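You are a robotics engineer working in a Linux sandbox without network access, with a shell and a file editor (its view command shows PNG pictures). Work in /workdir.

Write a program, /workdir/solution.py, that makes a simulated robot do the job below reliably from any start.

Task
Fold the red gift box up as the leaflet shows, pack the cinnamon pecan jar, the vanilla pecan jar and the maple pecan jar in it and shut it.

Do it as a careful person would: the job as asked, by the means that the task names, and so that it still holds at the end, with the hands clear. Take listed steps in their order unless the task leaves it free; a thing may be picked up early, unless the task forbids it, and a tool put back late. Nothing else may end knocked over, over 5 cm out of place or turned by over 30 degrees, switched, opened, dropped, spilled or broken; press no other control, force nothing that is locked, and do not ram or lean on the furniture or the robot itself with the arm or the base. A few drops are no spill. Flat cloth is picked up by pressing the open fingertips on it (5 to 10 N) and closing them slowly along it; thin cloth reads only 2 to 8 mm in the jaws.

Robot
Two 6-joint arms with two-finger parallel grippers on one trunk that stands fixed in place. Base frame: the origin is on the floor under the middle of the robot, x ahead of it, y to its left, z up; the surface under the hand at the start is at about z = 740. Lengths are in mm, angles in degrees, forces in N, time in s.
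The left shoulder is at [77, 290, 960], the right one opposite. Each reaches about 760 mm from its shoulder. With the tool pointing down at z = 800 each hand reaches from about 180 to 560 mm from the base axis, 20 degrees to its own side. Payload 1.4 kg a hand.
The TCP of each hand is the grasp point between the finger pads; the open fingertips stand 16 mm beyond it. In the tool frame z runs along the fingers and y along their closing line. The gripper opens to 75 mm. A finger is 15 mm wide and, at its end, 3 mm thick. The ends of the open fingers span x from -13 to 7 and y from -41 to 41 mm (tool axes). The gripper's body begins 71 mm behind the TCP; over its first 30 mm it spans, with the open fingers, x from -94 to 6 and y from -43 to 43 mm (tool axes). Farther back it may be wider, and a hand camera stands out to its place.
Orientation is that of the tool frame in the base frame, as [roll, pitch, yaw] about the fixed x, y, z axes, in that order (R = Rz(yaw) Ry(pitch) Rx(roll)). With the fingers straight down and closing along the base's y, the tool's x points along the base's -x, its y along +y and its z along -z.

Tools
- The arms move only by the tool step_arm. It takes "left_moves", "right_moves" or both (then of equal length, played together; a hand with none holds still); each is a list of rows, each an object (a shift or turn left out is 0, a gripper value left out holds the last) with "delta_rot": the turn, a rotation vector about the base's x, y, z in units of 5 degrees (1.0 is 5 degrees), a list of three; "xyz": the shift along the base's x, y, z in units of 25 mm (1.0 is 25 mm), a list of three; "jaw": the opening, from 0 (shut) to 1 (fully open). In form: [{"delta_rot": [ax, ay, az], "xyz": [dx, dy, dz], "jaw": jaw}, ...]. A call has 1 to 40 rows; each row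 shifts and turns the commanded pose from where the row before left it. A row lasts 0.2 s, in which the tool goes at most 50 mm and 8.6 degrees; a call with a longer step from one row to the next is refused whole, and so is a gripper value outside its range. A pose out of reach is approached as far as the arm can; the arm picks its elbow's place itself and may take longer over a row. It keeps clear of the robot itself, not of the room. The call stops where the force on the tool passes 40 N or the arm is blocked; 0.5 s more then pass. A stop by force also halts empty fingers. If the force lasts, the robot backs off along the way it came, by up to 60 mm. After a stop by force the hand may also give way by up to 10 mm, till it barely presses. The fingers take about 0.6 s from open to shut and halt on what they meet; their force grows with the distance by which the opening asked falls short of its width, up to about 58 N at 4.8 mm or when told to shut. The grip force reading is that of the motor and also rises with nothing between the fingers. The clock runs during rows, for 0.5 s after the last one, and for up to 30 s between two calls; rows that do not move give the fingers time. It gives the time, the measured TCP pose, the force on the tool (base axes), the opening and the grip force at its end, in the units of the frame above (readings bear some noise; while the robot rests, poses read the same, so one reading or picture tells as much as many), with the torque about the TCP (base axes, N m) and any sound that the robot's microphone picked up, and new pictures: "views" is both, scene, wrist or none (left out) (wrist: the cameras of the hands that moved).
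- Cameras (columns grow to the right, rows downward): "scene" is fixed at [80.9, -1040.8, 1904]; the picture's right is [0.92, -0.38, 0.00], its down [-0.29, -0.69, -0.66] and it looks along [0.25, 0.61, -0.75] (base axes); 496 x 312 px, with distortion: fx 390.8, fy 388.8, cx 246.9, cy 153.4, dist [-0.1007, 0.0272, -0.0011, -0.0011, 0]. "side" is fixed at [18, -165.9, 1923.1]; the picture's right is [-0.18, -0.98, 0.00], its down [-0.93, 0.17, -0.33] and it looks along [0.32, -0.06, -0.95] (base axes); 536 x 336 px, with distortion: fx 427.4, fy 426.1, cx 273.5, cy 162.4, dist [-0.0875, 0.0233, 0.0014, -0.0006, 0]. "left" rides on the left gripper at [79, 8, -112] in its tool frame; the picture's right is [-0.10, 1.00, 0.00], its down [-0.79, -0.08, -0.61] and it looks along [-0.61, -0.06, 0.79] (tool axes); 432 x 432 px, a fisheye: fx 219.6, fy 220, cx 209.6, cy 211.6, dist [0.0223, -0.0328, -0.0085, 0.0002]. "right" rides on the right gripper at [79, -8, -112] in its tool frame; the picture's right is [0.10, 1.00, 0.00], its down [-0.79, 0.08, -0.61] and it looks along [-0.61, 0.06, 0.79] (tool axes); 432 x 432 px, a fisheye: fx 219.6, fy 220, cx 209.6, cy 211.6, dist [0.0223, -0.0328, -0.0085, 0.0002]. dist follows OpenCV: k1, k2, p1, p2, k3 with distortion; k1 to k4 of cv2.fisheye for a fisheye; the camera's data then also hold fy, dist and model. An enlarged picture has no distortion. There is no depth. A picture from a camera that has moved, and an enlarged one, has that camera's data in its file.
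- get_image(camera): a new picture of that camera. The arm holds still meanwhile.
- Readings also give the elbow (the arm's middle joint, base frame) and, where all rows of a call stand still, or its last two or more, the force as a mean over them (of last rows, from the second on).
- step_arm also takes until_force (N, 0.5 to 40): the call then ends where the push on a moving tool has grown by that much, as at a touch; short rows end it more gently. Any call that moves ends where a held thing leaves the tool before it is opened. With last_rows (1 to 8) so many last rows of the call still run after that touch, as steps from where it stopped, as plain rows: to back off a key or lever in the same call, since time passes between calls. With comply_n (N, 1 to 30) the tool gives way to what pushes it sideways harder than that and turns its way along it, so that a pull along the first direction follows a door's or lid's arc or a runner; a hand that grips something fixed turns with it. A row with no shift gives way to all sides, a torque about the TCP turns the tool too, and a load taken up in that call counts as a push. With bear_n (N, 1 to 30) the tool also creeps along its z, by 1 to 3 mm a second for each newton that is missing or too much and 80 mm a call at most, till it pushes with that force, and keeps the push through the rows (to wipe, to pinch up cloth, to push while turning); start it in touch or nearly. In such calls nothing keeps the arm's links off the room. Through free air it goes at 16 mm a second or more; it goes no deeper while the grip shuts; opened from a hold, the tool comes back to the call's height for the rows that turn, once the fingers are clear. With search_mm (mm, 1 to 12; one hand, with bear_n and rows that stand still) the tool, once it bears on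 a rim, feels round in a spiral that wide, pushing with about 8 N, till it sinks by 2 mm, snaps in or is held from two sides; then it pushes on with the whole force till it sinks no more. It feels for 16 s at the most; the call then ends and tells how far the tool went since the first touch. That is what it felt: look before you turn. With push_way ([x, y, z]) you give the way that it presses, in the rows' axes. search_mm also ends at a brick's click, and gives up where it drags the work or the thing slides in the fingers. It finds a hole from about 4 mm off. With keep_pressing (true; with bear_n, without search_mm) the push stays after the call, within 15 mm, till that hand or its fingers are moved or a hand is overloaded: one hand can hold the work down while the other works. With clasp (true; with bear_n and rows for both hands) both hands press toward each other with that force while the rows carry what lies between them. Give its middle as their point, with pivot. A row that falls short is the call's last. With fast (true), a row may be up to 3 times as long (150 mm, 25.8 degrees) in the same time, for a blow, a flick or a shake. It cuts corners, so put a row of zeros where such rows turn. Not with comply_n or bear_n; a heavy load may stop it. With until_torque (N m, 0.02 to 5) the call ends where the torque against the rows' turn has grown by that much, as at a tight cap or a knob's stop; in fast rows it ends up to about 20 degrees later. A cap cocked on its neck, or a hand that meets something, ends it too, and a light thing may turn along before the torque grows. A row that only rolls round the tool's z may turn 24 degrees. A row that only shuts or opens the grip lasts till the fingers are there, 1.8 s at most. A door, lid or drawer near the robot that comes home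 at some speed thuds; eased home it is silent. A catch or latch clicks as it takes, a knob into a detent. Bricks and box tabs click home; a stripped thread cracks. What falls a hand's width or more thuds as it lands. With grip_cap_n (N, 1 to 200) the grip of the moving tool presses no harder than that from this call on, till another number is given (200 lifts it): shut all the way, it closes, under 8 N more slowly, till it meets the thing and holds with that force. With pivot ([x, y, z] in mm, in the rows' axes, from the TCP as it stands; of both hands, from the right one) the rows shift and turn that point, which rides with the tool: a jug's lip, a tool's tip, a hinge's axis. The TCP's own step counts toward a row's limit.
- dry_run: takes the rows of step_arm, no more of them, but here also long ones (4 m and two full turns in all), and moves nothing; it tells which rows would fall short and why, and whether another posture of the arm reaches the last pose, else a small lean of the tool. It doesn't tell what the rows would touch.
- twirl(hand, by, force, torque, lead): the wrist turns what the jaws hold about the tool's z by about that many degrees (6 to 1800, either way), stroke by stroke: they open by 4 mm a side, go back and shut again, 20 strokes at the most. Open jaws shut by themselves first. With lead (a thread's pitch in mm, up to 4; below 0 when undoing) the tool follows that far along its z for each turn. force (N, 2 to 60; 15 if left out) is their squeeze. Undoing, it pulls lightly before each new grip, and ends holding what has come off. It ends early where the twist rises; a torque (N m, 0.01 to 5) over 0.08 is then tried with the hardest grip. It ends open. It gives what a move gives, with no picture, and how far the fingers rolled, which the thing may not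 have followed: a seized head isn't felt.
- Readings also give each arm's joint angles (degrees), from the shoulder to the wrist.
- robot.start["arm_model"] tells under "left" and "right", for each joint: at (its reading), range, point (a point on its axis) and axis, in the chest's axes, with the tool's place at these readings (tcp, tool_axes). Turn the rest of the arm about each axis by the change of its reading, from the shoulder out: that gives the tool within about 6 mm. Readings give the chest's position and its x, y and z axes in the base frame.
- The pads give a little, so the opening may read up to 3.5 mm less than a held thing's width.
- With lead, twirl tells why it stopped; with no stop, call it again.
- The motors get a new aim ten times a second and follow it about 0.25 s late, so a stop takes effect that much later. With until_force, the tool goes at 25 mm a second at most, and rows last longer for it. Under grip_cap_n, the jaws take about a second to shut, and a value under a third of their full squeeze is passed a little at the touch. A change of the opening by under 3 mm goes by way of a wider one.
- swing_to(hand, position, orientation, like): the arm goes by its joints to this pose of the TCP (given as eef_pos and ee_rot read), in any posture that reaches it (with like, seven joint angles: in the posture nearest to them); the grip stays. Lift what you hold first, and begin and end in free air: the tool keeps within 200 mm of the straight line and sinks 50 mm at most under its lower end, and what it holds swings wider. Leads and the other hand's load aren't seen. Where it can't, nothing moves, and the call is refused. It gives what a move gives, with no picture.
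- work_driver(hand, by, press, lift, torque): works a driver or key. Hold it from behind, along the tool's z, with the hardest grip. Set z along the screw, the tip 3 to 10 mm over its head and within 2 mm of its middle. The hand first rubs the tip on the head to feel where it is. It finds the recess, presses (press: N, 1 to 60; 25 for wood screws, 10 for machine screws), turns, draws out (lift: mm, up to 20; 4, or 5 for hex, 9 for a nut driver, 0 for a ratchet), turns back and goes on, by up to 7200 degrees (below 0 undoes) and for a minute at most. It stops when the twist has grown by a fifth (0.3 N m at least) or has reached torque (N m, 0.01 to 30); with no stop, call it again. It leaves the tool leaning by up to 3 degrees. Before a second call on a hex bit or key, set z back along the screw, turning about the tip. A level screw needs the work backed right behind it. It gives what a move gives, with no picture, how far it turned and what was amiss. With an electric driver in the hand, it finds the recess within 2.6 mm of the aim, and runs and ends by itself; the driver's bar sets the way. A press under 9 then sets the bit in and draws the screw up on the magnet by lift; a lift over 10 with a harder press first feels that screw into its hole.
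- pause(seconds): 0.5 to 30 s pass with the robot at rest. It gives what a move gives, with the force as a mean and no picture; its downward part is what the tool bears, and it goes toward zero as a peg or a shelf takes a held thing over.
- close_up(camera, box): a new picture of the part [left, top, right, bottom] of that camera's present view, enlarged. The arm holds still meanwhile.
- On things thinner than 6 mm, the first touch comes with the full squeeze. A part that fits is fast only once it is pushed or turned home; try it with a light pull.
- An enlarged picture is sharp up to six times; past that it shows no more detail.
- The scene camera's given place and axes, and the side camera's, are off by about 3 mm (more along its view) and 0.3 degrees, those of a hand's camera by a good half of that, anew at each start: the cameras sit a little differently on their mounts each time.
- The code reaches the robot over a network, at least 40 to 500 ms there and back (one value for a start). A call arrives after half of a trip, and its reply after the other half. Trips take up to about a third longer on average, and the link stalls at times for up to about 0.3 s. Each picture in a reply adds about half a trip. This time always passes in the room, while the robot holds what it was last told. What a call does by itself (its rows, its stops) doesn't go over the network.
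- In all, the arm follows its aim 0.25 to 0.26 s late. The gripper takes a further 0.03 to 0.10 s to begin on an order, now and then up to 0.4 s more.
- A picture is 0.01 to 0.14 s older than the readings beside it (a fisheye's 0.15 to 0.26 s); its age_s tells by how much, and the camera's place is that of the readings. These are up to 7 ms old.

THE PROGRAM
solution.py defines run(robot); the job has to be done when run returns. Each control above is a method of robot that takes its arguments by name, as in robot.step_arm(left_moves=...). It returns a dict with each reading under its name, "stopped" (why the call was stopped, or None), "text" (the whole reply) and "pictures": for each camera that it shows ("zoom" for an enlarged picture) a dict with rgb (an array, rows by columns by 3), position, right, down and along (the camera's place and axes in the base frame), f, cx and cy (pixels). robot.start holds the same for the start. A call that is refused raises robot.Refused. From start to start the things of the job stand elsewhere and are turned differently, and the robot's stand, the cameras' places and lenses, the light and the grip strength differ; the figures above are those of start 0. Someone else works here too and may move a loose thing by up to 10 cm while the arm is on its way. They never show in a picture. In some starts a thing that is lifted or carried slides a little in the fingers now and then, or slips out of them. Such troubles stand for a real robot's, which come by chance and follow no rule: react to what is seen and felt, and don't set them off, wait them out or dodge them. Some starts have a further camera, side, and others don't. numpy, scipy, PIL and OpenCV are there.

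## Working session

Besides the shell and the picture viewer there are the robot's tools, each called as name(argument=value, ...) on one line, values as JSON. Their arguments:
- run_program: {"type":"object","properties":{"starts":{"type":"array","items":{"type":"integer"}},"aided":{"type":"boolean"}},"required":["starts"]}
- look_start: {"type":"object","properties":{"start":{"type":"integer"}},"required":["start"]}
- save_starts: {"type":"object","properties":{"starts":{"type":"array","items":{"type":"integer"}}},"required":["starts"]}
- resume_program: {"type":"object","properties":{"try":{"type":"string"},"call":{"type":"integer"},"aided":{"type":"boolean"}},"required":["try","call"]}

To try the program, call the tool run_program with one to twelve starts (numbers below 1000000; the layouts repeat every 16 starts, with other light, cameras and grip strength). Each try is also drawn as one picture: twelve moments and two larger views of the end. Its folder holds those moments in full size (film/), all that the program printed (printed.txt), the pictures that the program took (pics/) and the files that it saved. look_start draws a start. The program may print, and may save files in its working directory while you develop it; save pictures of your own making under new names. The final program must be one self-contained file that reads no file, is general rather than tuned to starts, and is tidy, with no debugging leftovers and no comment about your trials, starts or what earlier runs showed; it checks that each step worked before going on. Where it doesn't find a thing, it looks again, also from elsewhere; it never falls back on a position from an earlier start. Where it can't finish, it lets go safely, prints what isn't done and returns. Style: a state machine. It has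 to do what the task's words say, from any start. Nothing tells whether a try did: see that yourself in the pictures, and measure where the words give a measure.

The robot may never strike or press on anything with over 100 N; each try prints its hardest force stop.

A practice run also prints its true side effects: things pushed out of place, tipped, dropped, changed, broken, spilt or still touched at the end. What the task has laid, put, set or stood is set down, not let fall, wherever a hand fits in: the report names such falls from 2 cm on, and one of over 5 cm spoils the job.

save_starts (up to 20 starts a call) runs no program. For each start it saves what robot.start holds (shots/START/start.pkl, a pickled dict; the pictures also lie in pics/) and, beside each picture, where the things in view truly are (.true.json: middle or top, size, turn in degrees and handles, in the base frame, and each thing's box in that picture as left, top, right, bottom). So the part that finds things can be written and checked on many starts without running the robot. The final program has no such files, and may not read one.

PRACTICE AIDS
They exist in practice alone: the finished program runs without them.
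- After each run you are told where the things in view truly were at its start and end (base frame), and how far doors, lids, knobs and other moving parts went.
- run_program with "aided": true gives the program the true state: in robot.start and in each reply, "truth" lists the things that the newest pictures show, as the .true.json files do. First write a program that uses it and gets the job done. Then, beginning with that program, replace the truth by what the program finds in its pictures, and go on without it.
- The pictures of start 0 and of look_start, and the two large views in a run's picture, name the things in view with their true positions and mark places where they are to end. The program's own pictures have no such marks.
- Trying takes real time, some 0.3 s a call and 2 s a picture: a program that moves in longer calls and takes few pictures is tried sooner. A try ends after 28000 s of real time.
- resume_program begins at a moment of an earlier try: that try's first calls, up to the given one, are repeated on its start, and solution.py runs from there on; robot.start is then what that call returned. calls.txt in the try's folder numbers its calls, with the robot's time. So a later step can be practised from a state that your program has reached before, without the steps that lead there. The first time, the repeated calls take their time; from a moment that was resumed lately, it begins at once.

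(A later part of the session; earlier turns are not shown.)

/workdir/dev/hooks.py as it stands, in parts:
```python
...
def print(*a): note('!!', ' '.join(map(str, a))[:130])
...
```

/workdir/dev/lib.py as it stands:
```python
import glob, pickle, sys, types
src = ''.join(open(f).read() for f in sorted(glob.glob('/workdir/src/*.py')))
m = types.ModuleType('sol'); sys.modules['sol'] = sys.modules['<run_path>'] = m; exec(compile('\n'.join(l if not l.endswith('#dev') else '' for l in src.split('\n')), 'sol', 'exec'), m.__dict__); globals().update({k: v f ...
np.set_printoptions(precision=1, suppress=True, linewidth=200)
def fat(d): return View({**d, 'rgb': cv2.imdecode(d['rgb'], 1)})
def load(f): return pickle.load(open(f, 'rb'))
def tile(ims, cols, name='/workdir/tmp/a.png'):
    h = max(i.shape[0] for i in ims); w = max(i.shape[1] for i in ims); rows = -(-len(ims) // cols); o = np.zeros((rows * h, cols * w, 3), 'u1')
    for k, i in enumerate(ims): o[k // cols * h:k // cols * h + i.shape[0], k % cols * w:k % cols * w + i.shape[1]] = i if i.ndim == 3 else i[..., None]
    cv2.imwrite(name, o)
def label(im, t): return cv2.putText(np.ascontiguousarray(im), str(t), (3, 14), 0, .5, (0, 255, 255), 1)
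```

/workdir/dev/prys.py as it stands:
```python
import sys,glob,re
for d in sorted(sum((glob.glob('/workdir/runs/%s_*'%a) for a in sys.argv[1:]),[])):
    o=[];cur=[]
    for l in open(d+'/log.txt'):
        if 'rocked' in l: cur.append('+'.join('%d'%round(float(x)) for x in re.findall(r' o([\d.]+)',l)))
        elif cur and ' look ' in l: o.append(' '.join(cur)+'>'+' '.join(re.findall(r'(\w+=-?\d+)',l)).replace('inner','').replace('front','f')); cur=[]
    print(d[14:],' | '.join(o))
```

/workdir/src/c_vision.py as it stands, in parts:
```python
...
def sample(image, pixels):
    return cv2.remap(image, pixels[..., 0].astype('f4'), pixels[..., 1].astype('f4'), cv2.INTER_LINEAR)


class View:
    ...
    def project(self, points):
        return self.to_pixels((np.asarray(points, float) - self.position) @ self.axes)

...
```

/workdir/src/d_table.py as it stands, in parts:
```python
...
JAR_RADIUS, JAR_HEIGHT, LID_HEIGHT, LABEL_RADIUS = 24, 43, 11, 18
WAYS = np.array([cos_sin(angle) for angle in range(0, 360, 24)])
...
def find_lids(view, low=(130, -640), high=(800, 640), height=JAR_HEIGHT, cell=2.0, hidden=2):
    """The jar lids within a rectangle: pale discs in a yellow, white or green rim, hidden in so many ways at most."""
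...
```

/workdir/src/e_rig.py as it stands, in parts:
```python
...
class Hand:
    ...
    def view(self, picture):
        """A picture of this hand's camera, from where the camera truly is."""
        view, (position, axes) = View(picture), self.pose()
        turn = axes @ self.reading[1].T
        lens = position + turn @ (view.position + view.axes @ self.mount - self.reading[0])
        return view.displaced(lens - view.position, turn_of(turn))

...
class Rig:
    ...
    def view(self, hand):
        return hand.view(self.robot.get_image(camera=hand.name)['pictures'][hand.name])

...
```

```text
truly, at the start (base frame, mm): red gift box middle [454.0, 1.0, 741.0], turned -59.0 degrees; cinnamon pecan jar middle [509.0, 403.0, 761.0], turned -41.0 degrees; red gift box inside top [457.0, 3.0, 743.0], turned -59.0 degrees; vanilla pecan jar middle [291.0, 416.0, 761.0], turned -32.0 degrees; maple pecan jar middle [290.0, -205.0, 761.0], turned -138.0 degrees; red gift box left front ear middle [314.0, 62.0, 741.0], turned to -0.0 degrees (shut 90.0, open 0.0); red gift box front wall middle [378.0, -45.0, 741.0], turned to 0.0 degrees (shut 90.0, open 0.0); red gift box left outer wall middle [383.0, 117.0, 741.0], turned to -0.0 degrees (shut 90.0, open 0.0); red gift box left wall top middle [365.0, 148.0, 741.0], turned to 0.0 degrees (shut 90.0, open 0.0); large flame ring middle [255.0, 330.0, 749.0], turned -81.0 degrees; red gift box left inner wall middle [346.0, 178.0, 741.0], turned to 0.0 degrees (shut 90.0, open 0.0); red gift box right front ear middle [443.0, -151.0, 741.0], turned to -0.0 degrees (shut 90.0, open 0.0); red gift box left back ear middle [464.0, 153.0, 741.0], turned to 0.0 degrees (shut 90.0, open 0.0); red gift box back wall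 middle [530.0, 47.0, 741.0], turned to -0.0 degrees (shut 90.0, open 0.0); red gift box right outer wall middle [524.0, -115.0, 741.0], turned to -0.0 degrees (shut 90.0, open 0.0); red gift box right wall top middle [543.0, -146.0, 741.0], turned to 0.0 degrees (shut 90.0, open 0.0)
truly, at the end (base frame, mm): red gift box middle [402.0, 28.0, 741.0], turned -93.0 degrees; cinnamon pecan jar middle [397.0, -29.0, 764.0], turned -134.0 degrees; red gift box inside top [406.0, 28.0, 743.0], turned -93.0 degrees; vanilla pecan jar middle [402.0, 24.0, 764.0], turned -96.0 degrees; maple pecan jar middle [406.0, 84.0, 764.0], turned -111.0 degrees; red gift box left wall top middle [408.0, 129.0, 807.0], turned to 82.9 degrees (shut 90.0, open 0.0); red gift box right wall top middle [396.0, -72.0, 807.0], turned to 77.7 degrees (shut 90.0, open 0.0); red gift box left lid wing middle [412.0, 119.0, 780.0], turned to 92.5 degrees (shut 90.0, open 0.0); red gift box right lid wing middle [401.0, -63.0, 780.0], turned to 92.0 degrees (shut 90.0, open 0.0); red gift box left outer wall middle [408.0, 132.0, 774.0], turned to 89.6 degrees (shut 90.0, open 0.0); red gift box left inner wall middle [407.0, 125.0, 775.0], turned to 96.4 degrees (shut 90.0, open 0.0); red gift box left front ear middle [376.0, 130.0, 773.0], turned to 89.5 degrees (shut 90.0, open 0.0); red gift box right inner wall middle [396.0, -68.0, 776.0], turned to 101.5 degrees (shut 90.0, open 0.0); red gift box right outer wall middle [396.0, -75.0, 774.0], turned to 89.7 degrees (shut 90.0, open 0.0); red gift box right back ear middle [429.0, -73.0, 774.0], turned to 89.5 degrees (shut 90.0, open 0.0); red gift box right front ear middle [364.0, -70.0, 773.0], turned to 89.5 degrees (shut 90.0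, open 0.0)
truly, parts that move: red gift box left front ear turns from 90 (shut) to 0 (open) degrees: -0 at the start, -77.9 to 160 on the way, 89.5 at the end; red gift box front wall turns from 90 (shut) to 0 (open) degrees: 0 at the start, 0 to 161.3 on the way, 89.3 at the end; red gift box left outer wall turns from 90 (shut) to 0 (open) degrees: -0 at the start, -0.3 to 90.4 on the way, 89.6 at the end; red gift box left wall top turns from 90 (shut) to 0 (open) degrees: 0 at the start, -3 to 86.4 on the way, 82.9 at the end; red gift box left inner wall turns from 90 (shut) to 0 (open) degrees: 0 at the start, -0.1 to 122.7 on the way, 96.4 at the end; red gift box right front ear turns from 90 (shut) to 0 (open) degrees: -0 at the start, -77.9 to 159.8 on the way, 89.5 at the end; red gift box left back ear turns from 90 (shut) to 0 (open) degrees: 0 at the start, 0 to 172 on the way, 89.8 at the end; red gift box back wall turns from 90 (shut) to 0 (open) degrees: -0 at the start, -0.6 to 91.1 on the way, 88 at the end

start 22: the program ran to its end; ended at 718 s after 501 calls; force stops 0; side effects: none; picture: runs/081_start22/film.png
truly, at the start (base frame, mm): red gift box middle [307.0, -1.0, 741.0], turned -68.0 degrees; cinnamon pecan jar middle [436.0, 405.0, 761.0], turned -71.0 degrees; red gift box inside top [311.0, 1.0, 743.0], turned -68.0 degrees; vanilla pecan jar middle [420.0, 293.0, 761.0], turned -70.0 degrees; maple pecan jar middle [311.0, -452.0, 761.0], turned -64.0 degrees; large flame ring middle [305.0, 230.0, 749.0], turned -81.0 degrees; red gift box left lid wing middle [426.0, 174.0, 741.0], turned to 0.0 degrees (shut 90.0, open 0.0); red gift box left back ear middle [340.0, 148.0, 741.0], turned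 to 0.0 degrees (shut 90.0, open 0.0); red gift box front wall middle [225.0, -34.0, 741.0], turned to 0.0 degrees (shut 90.0, open 0.0); red gift box right front ear middle [273.0, -150.0, 741.0], turned to -0.0 degrees (shut 90.0, open 0.0); red gift box left inner wall middle [228.0, 191.0, 741.0], turned to 0.0 degrees (shut 90.0, open 0.0); red gift box left wall top middle [241.0, 158.0, 741.0], turned to 0.0 degrees (shut 90.0, open 0.0); red gift box left outer wall middle [255.0, 125.0, 741.0], turned to -0.0 degrees (shut 90.0, open 0.0); red gift box right outer wall middle [359.0, -126.0, 741.0], turned to -0.0 degrees (shut 90.0, open 0.0); red gift box right wall top middle [372.0, -159.0, 741.0], turned to 0.0 degrees (shut 90.0, open 0.0); red gift box lid middle [470.0, 67.0, 741.0], turned to -0.0 degrees (shut 90.0, open 0.0)
truly, at the end (base frame, mm): red gift box middle [414.0, 27.0, 741.0], turned -92.0 degrees; cinnamon pecan jar middle [411.0, -27.0, 764.0], turned -162.0 degrees; vanilla pecan jar middle [413.0, 24.0, 764.0], turned -143.0 degrees; maple pecan jar middle [416.0, 81.0, 764.0], turned 14.0 degrees; red gift box left wall top middle [418.0, 127.0, 807.0], turned to 80.6 degrees (shut 90.0, open 0.0); red gift box right wall top middle [410.0, -74.0, 807.0], turned to 78.2 degrees (shut 90.0, open 0.0); red gift box left lid wing middle [428.0, 116.0, 780.0], turned to 94.7 degrees (shut 90.0, open 0.0); red gift box right lid wing middle [420.0, -64.0, 780.0], turned to 93.8 degrees (shut 90.0, open 0.0); red gift box left front ear middle [384.0, 128.0, 775.0], turned to 89.5 degrees (shut 90.0, open 0.0); red gift box left outer wall middle [418.0, 130.0, 774.0], turned to 89.6 degrees (shut 90.0, open 0.0); red gift box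 left inner wall middle [418.0, 123.0, 776.0], turned to 98.6 degrees (shut 90.0, open 0.0); red gift box right inner wall middle [410.0, -70.0, 776.0], turned to 101.0 degrees (shut 90.0, open 0.0); red gift box right outer wall middle [409.0, -77.0, 774.0], turned to 89.6 degrees (shut 90.0, open 0.0); red gift box right front ear middle [375.0, -72.0, 775.0], turned to 89.5 degrees (shut 90.0, open 0.0); red gift box right back ear middle [445.0, -75.0, 775.0], turned to 89.5 degrees (shut 90.0, open 0.0); red gift box left back ear middle [453.0, 125.0, 775.0], turned to 89.8 degrees (shut 90.0, open 0.0)
truly, parts that move: red gift box left lid wing turns from 90 (shut) to 0 (open) degrees: 0 at the start, -0.5 to 172 on the way, 94.7 at the end; red gift box left back ear turns from 90 (shut) to 0 (open) degrees: 0 at the start, 0 to 172 on the way, 89.8 at the end; red gift box front wall turns from 90 (shut) to 0 (open) degrees: 0 at the start, 0 to 161.6 on the way, 85.1 at the end; red gift box right front ear turns from 90 (shut) to 0 (open) degrees: -0 at the start, -78.8 to 158.3 on the way, 89.5 at the end; red gift box left inner wall turns from 90 (shut) to 0 (open) degrees: 0 at the start, 0 to 109.8 on the way, 98.6 at the end; red gift box left wall top turns from 90 (shut) to 0 (open) degrees: 0 at the start, -0.6 to 90.6 on the way, 80.6 at the end; red gift box left outer wall turns from 90 (shut) to 0 (open) degrees: -0 at the start, -0.4 to 90.4 on the way, 89.6 at the end; red gift box right outer wall turns from 90 (shut) to 0 (open) degrees: -0 at the start, -0.2 to 90.5 on the way, 89.6 at the end

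start 29: the program ran to its end; ended at 811 s after 536 calls; force stops 0; side effects: none; picture: runs/081_start29/film.png
truly, at the start (base frame, mm): red gift box middle [303.0, -130.0, 741.0], turned -95.0 degrees; cinnamon pecan jar middle [436.0, 292.0, 761.0], turned -159.0 degrees; red gift box inside top [307.0, -131.0, 743.0], turned -95.0 degrees; vanilla pecan jar middle [352.0, 420.0, 761.0], turned 175.0 degrees; maple pecan jar middle [249.0, -429.0, 761.0], turned 3.0 degrees; red gift box right back ear middle [380.0, -262.0, 741.0], turned to 0.0 degrees (shut 90.0, open 0.0); red gift box right outer wall middle [292.0, -266.0, 741.0], turned to -0.0 degrees (shut 90.0, open 0.0); red gift box back wall middle [392.0, -138.0, 741.0], turned to -0.0 degrees (shut 90.0, open 0.0); red gift box right wall top middle [289.0, -302.0, 741.0], turned to 0.0 degrees (shut 90.0, open 0.0); red gift box right front ear middle [206.0, -248.0, 741.0], turned to -0.0 degrees (shut 90.0, open 0.0); red gift box right inner wall middle [286.0, -337.0, 741.0], turned to 0.0 degrees (shut 90.0, open 0.0); red gift box right lid wing middle [470.0, -261.0, 741.0], turned to 0.0 degrees (shut 90.0, open 0.0); red gift box left inner wall middle [321.0, 76.0, 741.0], turned to 0.0 degrees (shut 90.0, open 0.0); red gift box front wall middle [215.0, -123.0, 741.0], turned to 0.0 degrees (shut 90.0, open 0.0); red gift box lid middle [479.0, -145.0, 741.0], turned to -0.0 degrees (shut 90.0, open 0.0); red gift box left wall top middle [318.0, 41.0, 741.0], turned to 0.0 degrees (shut 90.0, open 0.0)
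truly, at the end (base frame, mm): red gift box middle [395.0, 28.0, 741.0], turned -94.0 degrees; cinnamon pecan jar middle [396.0, -31.0, 764.0], turned 118.0 degrees; red gift box inside top [399.0, 28.0, 743.0], turned -94.0 degrees; vanilla pecan jar middle [394.0, 26.0, 764.0], turned 81.0 degrees; maple pecan jar middle [396.0, 84.0, 764.0], turned 58.0 degrees; red gift box right wall top middle [388.0, -72.0, 807.0], turned to 85.4 degrees (shut 90.0, open 0.0); red gift box left wall top middle [401.0, 128.0, 807.0], turned to 85.3 degrees (shut 90.0, open 0.0); red gift box right lid wing middle [392.0, -63.0, 780.0], turned to 92.7 degrees (shut 90.0, open 0.0); red gift box right outer wall middle [388.0, -75.0, 774.0], turned to 89.6 degrees (shut 90.0, open 0.0); red gift box right inner wall middle [389.0, -68.0, 775.0], turned to 93.9 degrees (shut 90.0, open 0.0); red gift box left lid wing middle [404.0, 119.0, 780.0], turned to 92.3 degrees (shut 90.0, open 0.0); red gift box left outer wall middle [401.0, 131.0, 774.0], turned to 89.6 degrees (shut 90.0, open 0.0); red gift box right back ear middle [420.0, -74.0, 773.0], turned to 89.5 degrees (shut 90.0, open 0.0); red gift box right front ear middle [357.0, -70.0, 773.0], turned to 89.5 degrees (shut 90.0, open 0.0); red gift box left inner wall middle [401.0, 124.0, 775.0], turned to 94.0 degrees (shut 90.0, open 0.0); red gift box left front ear middle [370.0, 130.0, 773.0], turned to 89.5 degrees (shut 90.0, open 0.0)
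truly, parts that move: red gift box right back ear turns from 90 (shut) to 0 (open) degrees: 0 at the start, 0 to 172 on the way, 89.5 at the end; red gift box right outer wall turns from 90 (shut) to 0 (open) degrees: -0 at the start, -0.1 to 90.4 on the way, 89.6 at the end; red gift box back wall turns from 90 (shut) to 0 (open) degrees: -0 at the start, -0.4 to 89.2 on the way, 89.1 at the end; red gift box right wall top turns from 90 (shut) to 0 (open) degrees: 0 at the start, -2.5 to 89.2 on the way, 85.4 at the end; red gift box right front ear turns from 90 (shut) to 0 (open) degrees: -0 at the start, -77.7 to 159.7 on the way, 89.5 at the end; red gift box right inner wall turns from 90 (shut) to 0 (open) degrees: 0 at the start, -0.1 to 108.8 on the way, 93.9 at the end; red gift box right lid wing turns from 90 (shut) to 0 (open) degrees: 0 at the start, 0 to 172 on the way, 92.7 at the end; red gift box left inner wall turns from 90 (shut) to 0 (open) degrees: 0 at the start, -0.1 to 126.4 on the way, 94 at the end

start 30: the program ran to its end; ended at 910 s after 570 calls; force stops 0; side effects: none; picture: runs/081_start30/film.png
truly, at the start (base frame, mm): red gift box middle [405.0, -18.0, 741.0], turned -81.0 degrees; cinnamon pecan jar middle [598.0, 378.0, 761.0], turned -164.0 degrees; red gift box inside top [409.0, -17.0, 743.0], turned -81.0 degrees; vanilla pecan jar middle [579.0, 244.0, 761.0], turned 0.0 degrees; maple pecan jar middle [348.0, -345.0, 761.0], turned -3.0 degrees; red gift box right front ear middle [337.0, -154.0, 741.0], turned to -0.0 degrees (shut 90.0, open 0.0); red gift box front wall middle [318.0, -31.0, 741.0], turned to 0.0 degrees (shut 90.0, open 0.0); red gift box right outer wall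 middle [426.0, -152.0, 741.0], turned to -0.0 degrees (shut 90.0, open 0.0); red gift box right wall top middle [431.0, -188.0, 741.0], turned to 0.0 degrees (shut 90.0, open 0.0); red gift box right inner wall middle [436.0, -222.0, 741.0], turned to 0.0 degrees (shut 90.0, open 0.0); red gift box right back ear middle [511.0, -128.0, 741.0], turned to 0.0 degrees (shut 90.0, open 0.0); red gift box left front ear middle [300.0, 93.0, 741.0], turned to -0.0 degrees (shut 90.0, open 0.0); red gift box back wall middle [494.0, -4.0, 741.0], turned to -0.0 degrees (shut 90.0, open 0.0); red gift box left outer wall middle [385.0, 117.0, 741.0], turned to -0.0 degrees (shut 90.0, open 0.0); red gift box left wall top middle [380.0, 152.0, 741.0], turned to 0.0 degrees (shut 90.0, open 0.0); red gift box left back ear middle [473.0, 119.0, 741.0], turned to 0.0 degrees (shut 90.0, open 0.0)
truly, at the end (base frame, mm): red gift box middle [407.0, 19.0, 741.0], turned -96.0 degrees; cinnamon pecan jar middle [402.0, -36.0, 764.0], turned 111.0 degrees; red gift box inside top [410.0, 18.0, 743.0], turned -96.0 degrees; vanilla pecan jar middle [405.0, 16.0, 764.0], turned -65.0 degrees; maple pecan jar middle [409.0, 73.0, 764.0], turned 56.0 degrees; red gift box left wall top middle [416.0, 118.0, 807.0], turned to 81.0 degrees (shut 90.0, open 0.0); red gift box right wall top middle [397.0, -81.0, 807.0], turned to 75.9 degrees (shut 90.0, open 0.0); red gift box left lid wing middle [426.0, 108.0, 780.0], turned to 92.5 degrees (shut 90.0, open 0.0); red gift box left front ear middle [383.0, 121.0, 774.0], turned to 89.5 degrees (shut 90.0, open 0.0); red gift box left outer wall middle [417.0, 122.0, 774.0], turned to 89.6 degrees (shut 90.0, open 0.0); red gift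 box left inner wall middle [416.0, 115.0, 776.0], turned to 98.3 degrees (shut 90.0, open 0.0); red gift box left back ear middle [451.0, 115.0, 775.0], turned to 89.7 degrees (shut 90.0, open 0.0); red gift box right lid wing middle [408.0, -73.0, 780.0], turned to 92.3 degrees (shut 90.0, open 0.0); red gift box right inner wall middle [397.0, -77.0, 776.0], turned to 103.3 degrees (shut 90.0, open 0.0); red gift box right outer wall middle [396.0, -84.0, 774.0], turned to 89.7 degrees (shut 90.0, open 0.0); red gift box right back ear middle [432.0, -85.0, 775.0], turned to 89.5 degrees (shut 90.0, open 0.0)
truly, parts that move: red gift box right front ear turns from 90 (shut) to 0 (open) degrees: -0 at the start, -74.2 to 158.6 on the way, 89.5 at the end; red gift box front wall turns from 90 (shut) to 0 (open) degrees: 0 at the start, 0 to 160.2 on the way, 86.2 at the end; red gift box right outer wall turns from 90 (shut) to 0 (open) degrees: -0 at the start, -0.1 to 90.5 on the way, 89.7 at the end; red gift box right wall top turns from 90 (shut) to 0 (open) degrees: 0 at the start, -0.4 to 81.5 on the way, 75.9 at the end; red gift box right inner wall turns from 90 (shut) to 0 (open) degrees: 0 at the start, -0.1 to 124.4 on the way, 103.3 at the end; red gift box right back ear turns from 90 (shut) to 0 (open) degrees: 0 at the start, 0 to 172 on the way, 89.5 at the end; red gift box left front ear turns from 90 (shut) to 0 (open) degrees: -0 at the start, -74.2 to 160.6 on the way, 89.5 at the end; red gift box back wall turns from 90 (shut) to 0 (open) degrees: -0 at the start, -0.4 to 90.5 on the way, 83 at the end
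```

```bash
cd /workdir; cp -r src tmp/src081; cat > dev/brief.sh <<'E'
#!/bin/bash
# brief.sh NNN : troubles, stops, last looks
cd /workdir/runs; for d in $1_*; do echo "== $d $(grep END $d/log.txt | cut -c3-30) | $(grep ' look ' $d/log.txt | tail -1 | sed 's/ [LR][0-9]*\/[0-9.]*([-0-9,]*)//g' | cut -c1-80)"; grep '!!\|OOR' $d/log.txt | grep -v "row [0-9]*:.*dry" | cut -c1-130 | awk '!/OOR/ || n++<2'; done
E
chmod +x dev/brief.sh; dev/brief.sh 081; python3 dev/prys.py 081 | sed 's/ \?fe[LR]=[0-9]*//g' | cut -c1-330
```

```text
== 081_start16 END done t=734 real=998 cpu= |   515 look 403,27,-3 err 8,6,0 lid=93 flap=85
== 081_start17 END done t=876 real=1218 cpu |   652 look 411,48,1 err -8,6,1 lid=92/99 flap=78
  !! folding the back ears in: stopped in row 9 (right hand): the force on the tool passed its limit at 40 N (the readings are fro
  !! packing the jars: the vanilla jar stands elsewhere
== 081_start18 END done t=880 real=1143 cpu |   597 look 405,23,0 err 1,-1,1 lid=88 flap=88
== 081_start19 END done t=849 real=1159 cpu |   540 look 408,26,0 err 4,2,0 lid=90 flap=83
== 081_start21 END done t=823 real=1080 cpu |   556 look 407,24,-3 err 5,-4,0 lid=104 flap=72
  !! packing the jars: the cinnamon jar is not where it was
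== 081_start22 END done t=717 real=981 cpu= |   501 look 408,30,-2 err -6,3,0 lid=93 flap=79
== 081_start24 END done t=810 real=1157 cpu |   608 look 408,29,-3 err -3,5,0 lid=120 flap=82
  !! raising the front wall: stopped in row 23 (left hand): the force on the tool passed its limit at 40 N (the readings are from 
== 081_start27 END done t=740 real=1015 cpu |   469 look 408,25,-1 err 3,0,0 lid=91 flap=81
   > 140 right hand OOR: row 13 (row 13: the arm would meet the other arm; short by 2.0 mm and 5.0 degrees)
   > 431 left hand OOR: row 6 (row 6: the arm would meet the other arm; short by 12.0 mm and 4.0 degrees)
== 081_start29 END done t=810 real=1051 cpu |   536 look 403,29,-3 err 8,1,1 lid=107 flap=67
== 081_start30 END done t=908 real=1153 cpu |   570 look 406,26,-6 err -1,7,0 lid=93 flap=83
  !! putting the jars out of the way: the maple jar is not where it was
== 081_start33 END done t=765 real=1034 cpu |   538 look 406,23,-4 err 2,3,0 lid=91 flap=83
== 081_start44 END done t=971 real=1267 cpu |   737 look 409,27,-3 err -1,1,-1 lid=108 flap=65
  !! putting the jars out of the way: the maple jar is not where it was
  !! putting the jars out of the way: the maple jar is not where it was
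  !! raising the front wall: the fingers missed the panel
  !! packing the jars: the vanilla jar is not where it was
081_start16 63 63 61>f=9 | 60 61 60>f=17 | 51 50 48> beL=14 | 54 49 47>beR=18 | 58+64 60+60 60+61>L=11 R=13 | 62 62 60>L=17
081_start17 60 61 60>f=5 | 60 61 63>f=10 | 62 60 61>f=14 | 49 48 49>beL=12 | 50 47 48>beL=14 | 50 49 48> beR=12 | 47 49 49> beR=17 | 60+65 60+64 59+60>L=8 R=16 | 59 60 60>L=13
081_start18 60 59 60>f=11 | 61 61 61>f=19 | 53 49 48>beL=16 | 49 48 48>beR=6 | 49 49 47>beR=7 | 49 49 48>beR=15 | 64+59 60+65 60+63>L=12 R=14 | 63 64 60>L=17
081_start19 60 61 60>f=8 | 61 61 61>f=16 | 48 50 49>beL=17 | 51 48 48> beR=6 | 50 47 48> beR=15 | 60+59 65+62 61+60>L=9 R=11 | 59+59 60+60 59+60>L=14 R=17
081_start21 65 61 60>f=12 | 60 61 60>f=22 | 49 47 48>beL=6 | 51 49 49>beL=15 | 52 49 49>beR=18 | 61+59 61+61 60+59>L=13 R=8 | 64 60 60>R=17
081_start22 66 61 60>f=15 | 51 49 48>beL=17 | 51 49 49> beR=18 | 66+64 65+60 64+60>L=14 R=7 | 64 60 60>R=16
081_start24 60 60 61>f=7 | 62 59 61>f=18 | 49 48 48> beL=5 | 51 49 49> beL=14 | 49 48 49>beR=6 | 49 48 48>beR=14 | 59+64 59+64 60+59>L=1 R=15 | 65 61 59>L=15
081_start27 64 61 60>f=13 | 51 49 48>beL=16 | 49 49 49> beR=13 | 61+65 61+63 60+62>L=14 R=18
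081_start29 60 61 61>f=14 | 50 49 49>beL=14 | 50 51 50> beR=14 | 61+63 60+60 60+59>L=12 R=12 | 63 63 60>L=20
081_start30 65 61 64>f=10 | 60 61 61>f=17 | 53 48 49>beL=16 | 53 50 47>beR=16 | 67+59 64+65 60+61>L=15 R=11 | 63 62 60>R=18
081_start33 62 61 60>f=11 | 60 60 61>f=18 | 51 49 49> beL=16 | 50 50 49>beR=16 | 65+60 61+61 61+60>L=16 R=11 | 60 60 59> R=18
081_start44 60 60 61>f=12 | 63 61 62>f=17 | 50 49 48>beL=13 | 47 48 49>beR=5 | 50 48 48>beR=14 | 61+61 60+60 60+60>L=13 R=11 | 62 60 60>R=18
```

```bash
cd /workdir/runs; f() { grep -v "every row\|packed" 081_start$1/log.txt | grep -B$2 -A$3 '!!' | cut -c1-165; echo; }; f 24 5 4; f 44 2 0; f 21 1 0; f 30 1 0; f 17 3 1; grep -h " over " 081_*/log.txt | grep -o "F [-0-9,]*" | paste -sd' ' | cut -c1-900
```

```text
  143 look 403,-35,-5 err -1,4,0 L327/0.97(0,-1,0) R335/0.97(0,0,0) front=50/50
# 143 front_wall t=162 real=240
  145 aim  err -1,4,0 L156/0.97(3,3,1) 
  152 aim  err -1,4,0 R123/0.99(2,4,1) 
   > 156 stopped in row 23 (left hand): the force on the tool passed its limit at 40 N
  !! raising the front wall: stopped in row 23 (left hand): the force on the tool passed its limit at 40 N (the readings are from after
# 156 front_wall t=181 real=264
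  159 trouble | L 37,58,4 e -1,-4,2 F 0,-1,6 o0.0 | R -20,-41,40 e 0,0,0 F 0,0,4 o0.1
  166 look 432,-35,-1 err -1,5,0 L306/0.95(0,-2,0) R324/0.96(0,2,0) front=77/77 feL=-1/-1 feR=-1/-1
  169 aim  err -1,5,0 L194/0.98(1,3,2) R164/0.95(2,0,0) 

  49 maple at 200,-447 true 206,-441,761 seen maple 198,-444 0.30
  52 maple at 198,-444 true 206,-441,761 seen 
  !! putting the jars out of the way: the maple jar is not where it was
--
  91 maple at 199,-446 true 206,-441,761 seen maple 199,-444 0.30
  93 maple at 199,-444 true 206,-441,761 seen 
  !! putting the jars out of the way: the maple jar is not where it was
--
  255 aim  err -2,0,-1 L171/0.97(1,4,-2) 
  258 grip panel | L -88,41,46 e 1,1,-1 F -2,1,-1 o0.1
  !! raising the front wall: the fingers missed the panel
--
# 588 pack_jars t=776 real=1030
  593 vanilla at 387,444 true 301,450,761 seen 
  !! packing the jars: the vanilla jar is not where it was

  387 cinnamon at 510,399 true 540,491,761 seen 
  !! packing the jars: the cinnamon jar is not where it was

  38 maple at 344,-342 true 355,-268,761 seen 
  !! putting the jars out of the way: the maple jar is not where it was

  305 aim  err -4,3,1 R153/0.96(0,-1,2) feR=87/81
  level [6.5]
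   > 312 stopped in row 9 (right hand): the force on the tool passed its limit at 40 N
  !! folding the back ears in: stopped in row 9 (right hand): the force on the tool passed its limit at 40 N (the readings are from aft
# 312 back_ears t=428 real=584
--
  509 look 439,-8,2 err -4,6,1 L314/0.95(1,1,0) R327/0.98(0,-1,0) 
# 509 pack_jars t=699 real=971
  516 vanilla at 460,280 true 404,255,761 seen vanilla 396,264 0.48
  !! packing the jars: the vanilla jar stands elsewhere
# 516 pack_jars t=707 real=978

F 0,-1,24 F -11,0,26 F 1,-1,26 F -9,1,20 F -1,5,14 F -2,-4,10 F 2,0,25 F -7,3,15 F 1,-1,25 F -12,0,26 F -6,7,14 F -3,-5,16 F -1,-1,25 F -9,1,26 F 0,1,26 F -6,0,18 F -5,6,13 F -7,-8,18 F 0,0,26 F -6,1,20 F 0,0,24 F -8,0,23 F -1,3,8 F -2,-2,3 F 0,0,26 F -9,0,24 F 1,1,25 F -8,-1,18 F -4,8,15 F -2,-2,3 F 1,0,26 F -7,1,21 F 1,-2,24 F -8,-1,25 F -3,5,9 F -7,-7,18 F 2,1,26 F -12,-2,23 F -5,6,14 F -5,-5,14 F 2,0,27 F -9,1,25 F 2,-2,26 F -9,-1,23 F -5,7,13 F -8,-9,23 F -1,0,25 F -9,0,25 F 0,1,27 F -8,0,18 F 1,2,4 F -4,-5,15 F -2,0,26 F -9,1,26 F -1,1,24 F -3,1,15 F -4,4,7 F -3,-4,12 F 0,-2,24 F -7,3,18 F 1,-1,25 F -5,1,16 F -5,7,12 F -3,-4,11 F -9,0,25 F 0,1,25 F -9,1,24 F 1,1,25 F -4,5,13 F -1,-5,12
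```

```bash
cd /workdir; sed -i "s#for f in (.*):#for f in ('081_start44/0049','081_start44/0052','081_start44/0093'):#" tmp/t.py; cat > tmp/t.py <<'E'
import sys; sys.path.insert(0,'/workdir/dev')
from lib import *
import sol
orig=sol.name_lid
def spy(view, middle,h):
    def ring(image, radius): return sample(image, view.project(middle + radius * np.c_[WAYS, np.zeros(len(WAYS))])[None])[0]
    label, rim = ring(view.rgb, LABEL_RADIUS - 3.5), ring(view.rgb, JAR_RADIUS - 3); paper=np.median(label,0)
    if np.linalg.norm(middle[:2]-spot)<6: print('   ',middle[:2]-spot,paper,(100*np.sort(label.min(1))[2:7]/paper.min()).round(),'fill %.2f'%(np.sort(ring(view.rgb, 8)[:, 1])[9]/paper[1]),100*np.median(rim,0)/paper,orig(view,middle,h), (100*np.sort(rim[:,0]/rim[:,1]*paper[1]/paper[0])).round())
    return orig(view,middle,h)
sol.name_lid=spy
for f in sorted(glob.glob('/workdir/runs/0[78][18]_start44/0[012]*_jar.pkl')):
    v,spot=load(f); v=fat(v); print(f[-24:-8]); find_lids(v,spot-70,spot+70,cell=1.,hidden=4)
E
python3 tmp/t.py | tr -s ' ' | paste - - | cut -c1-220; grep -B8 -A12 "missed the panel" runs/081_start44/log.txt | cut -c1-130;  grep -h "level" runs/081_*/log.txt | tr -d ' \n' | sed 's/level//g' | cut -c1-900
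```

```text
078_start44/0050	 [-1.3 1.8] [254. 252.2 215.2] [73. 79. 83. 91. 95.] fill 0.98 [29.3 46.8 35.4] maple [59. 61. 61. 61. 62. 62. 63. 64. 65. 65. 65. 66. 69. 69. 70.]
078_start44/0052	 [0.8 0.8] [241.1 224.1 188.1] [69. 69. 75. 77. 90.] fill 1.00 [27.8 34.4 33.7] None [57. 57. 57. 58. 59. 59. 60. 61. 61. 62. 64. 65. 66. 87. 98.]
078_start44/0091	 [-0.5 1.8] [249.2 235.1 199.9] [75. 79. 83. 90. 94.] fill 0.98 [27.3 45.9 35. ] maple [56. 57. 58. 58. 59. 59. 59. 60. 60. 61. 61. 62. 64. 67. 70.]
078_start44/0093	 [1.3 1. ] [234. 217.7 182.5] [68. 69. 74. 77. 90.] fill 0.99 [27.8 34.4 33.6] None [57. 57. 57. 57. 58. 59. 60. 60. 62. 62. 62. 63. 64. 96. 97.]
078_start44/0132	 [-0.8 1.3] [228. 214. 182.] [71. 79. 80. 90. 93.] fill 0.99 [26.8 45.8 34.7] maple [55. 57. 57. 57. 58. 58. 59. 59. 59. 61. 61. 63. 65. 65. 66.]
078_start44/0135	 [ 0. -0.4] [250.3 233. 195.3] [69. 70. 76. 78. 92.] fill 0.98 [27.7 35.6 33.6] maple [58. 58. 58. 58. 59. 59. 60. 61. 62. 63. 64. 65. 65. 95. 97.]
078_start44/0174	 [-1.9 1.2] [254.2 247.5 210.9] [74. 77. 83. 88. 95.] fill 0.98 [27.2 46.3 33.9] maple [59. 60. 60. 60. 61. 61. 62. 62. 62. 64. 64. 64. 67. 68. 81.]
078_start44/0213	 [-0.9 1.6] [254. 244.2 207.2] [74. 78. 86. 88. 95.] fill 0.99 [28. 46.8 34.4] maple [57. 58. 59. 60. 60. 60. 60. 60. 62. 63. 63. 64. 67. 67. 84.]
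081_start44/0049	 [-1.9 2.8] [254.1 240.6 203.8] [76. 79. 82. 91. 94.] fill 0.98 [27.3 45.6 34.1] maple [57. 58. 58. 58. 59. 59. 59. 60. 61. 61. 62. 64. 65. 66. 70.]
081_start44/0052	 [ 0.8 -0.6] [237.3 220.4 184.2] [69. 72. 75. 77. 88.] fill 0.99 [26.6 35.7 33.4] None [57. 57. 58. 59. 59. 59. 60. 61. 63. 63. 64. 64. 66. 97. 97.]
081_start44/0091	 [-0.5 2.4] [248.2 232.6 197.2] [76. 77. 86. 89. 96.] fill 0.98 [27.5 46.5 34. ] maple [55. 57. 57. 58. 58. 59. 59. 59. 60. 60. 61. 63. 64. 64. 75.]
081_start44/0093	 [-0.2 1. ] [233.9 217.9 182.8] [68. 70. 75. 77. 90.] fill 0.99 [27.2 34.8 33.5] None [56. 56. 57. 57. 58. 58. 59. 60. 61. 61. 63. 64. 65. 97. 98.]
081_start44/0134	 [-1.3 1.8] [254.8 253.2 215.8] [73. 80. 83. 92. 96.] fill 0.99 [29. 46.3 35. ] maple [60. 61. 62. 62. 63. 63. 63. 63. 65. 65. 65. 66. 67. 70. 71.]
081_start44/0136	 [0.7 0.3] [254. 239.4 202.1] [70. 70. 75. 79. 93.] fill 0.98 [26.8 36.7 32.4] maple [56. 58. 59. 60. 61. 61. 61. 61. 61. 65. 65. 66. 66. 83. 98.]
  237 look 439,23,-2 err -3,0,-1 L346/0.97(0,-2,0) R345/0.96(0,2,2) front=14/14
# 237 front_wall t=231 real=326
  240 aim  err -3,0,-1 L146/0.99(3,2,1) R140/0.96(2,-1,-1) 
  247 slid | L -44,110,4 e -9,-10,1 F -2,4,8 o0.0 | R -34,-141,2 e -10,-13,-1 F 1,6,13 o0.0
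  252 look 396,14,-1 err -2,0,-1 L342/0.97(0,-3,0) R343/0.96(-1,3,1) 
# 252 front_wall t=251 real=351
  255 aim  err -2,0,-1 L171/0.97(1,4,-2) 
  258 grip panel | L -88,41,46 e 1,1,-1 F -2,1,-1 o0.1
  !! raising the front wall: the fingers missed the panel
# 258 front_wall t=263 real=360
  261 trouble | L -88,41,46 e 1,1,-1 F -2,1,-1 o0.1 | R -2,-276,109 e -2,-1,-1 F -1,1,1 o0.0
  268 look 451,21,4 err -2,0,0 L350/0.97(0,-1,0) R345/0.95(0,2,1) front=10/10 feL=0/0 feR=-1/0
  271 aim  err -2,0,0 L146/0.99(3,2,0) R146/0.95(2,-1,-1) 
  277 slid | L -47,127,3 e -19,2,0 F 6,-1,10 o0.0 | R -76,-125,3 e -23,-3,0 F 5,0,5 o0.0
  282 look 393,19,2 err -3,-1,0 L346/0.97(0,-3,0) R347/0.96(0,3,1) 
# 282 front_wall t=292 real=393
  285 aim  err -3,-1,0 L97/0.98(1,4,-2) 
  level [1.5]
  291 rocked | L -84,41,16 e -2,1,-3 F -6,1,17 o63.2
  294 rocked | L -84,41,17 e -2,0,-3 F -8,1,12 o61.1
  297 rocked | L -84,42,17 e -2,1,-3 F -7,3,9 o61.8
[1.5][2.][1.5][1.5][5.2.][1.5][6.][8.3][6.5][1.5][1.5][4.6][6.5][6.3][6.11.5][5.7][-0.3][0.5][0.8][4.8][1.5][0.8][1.1.5][1.5][1.5][1.5][1.5][1.5][1.5][1.71.5][1.41.5][1.5][1.5][2.][1.7][1.5][1.54.7][1.5][1.5][2.1][1.5][1.51.7][1.8][1.5][4.7][0.5][1.5][5.1][5.][1.51.5][1.5][1.5][1.5][5.1][1.51.5][1.5][1.5][1.5][4.82.4][1.5][0.1][1.5][0.3][1.5][1.50.2][0.8][1.5][1.5][1.5][1.5][1.51.5][1.5][1.5][1.5][1.5][1.5][1.5][1.51.9][1.5]
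```

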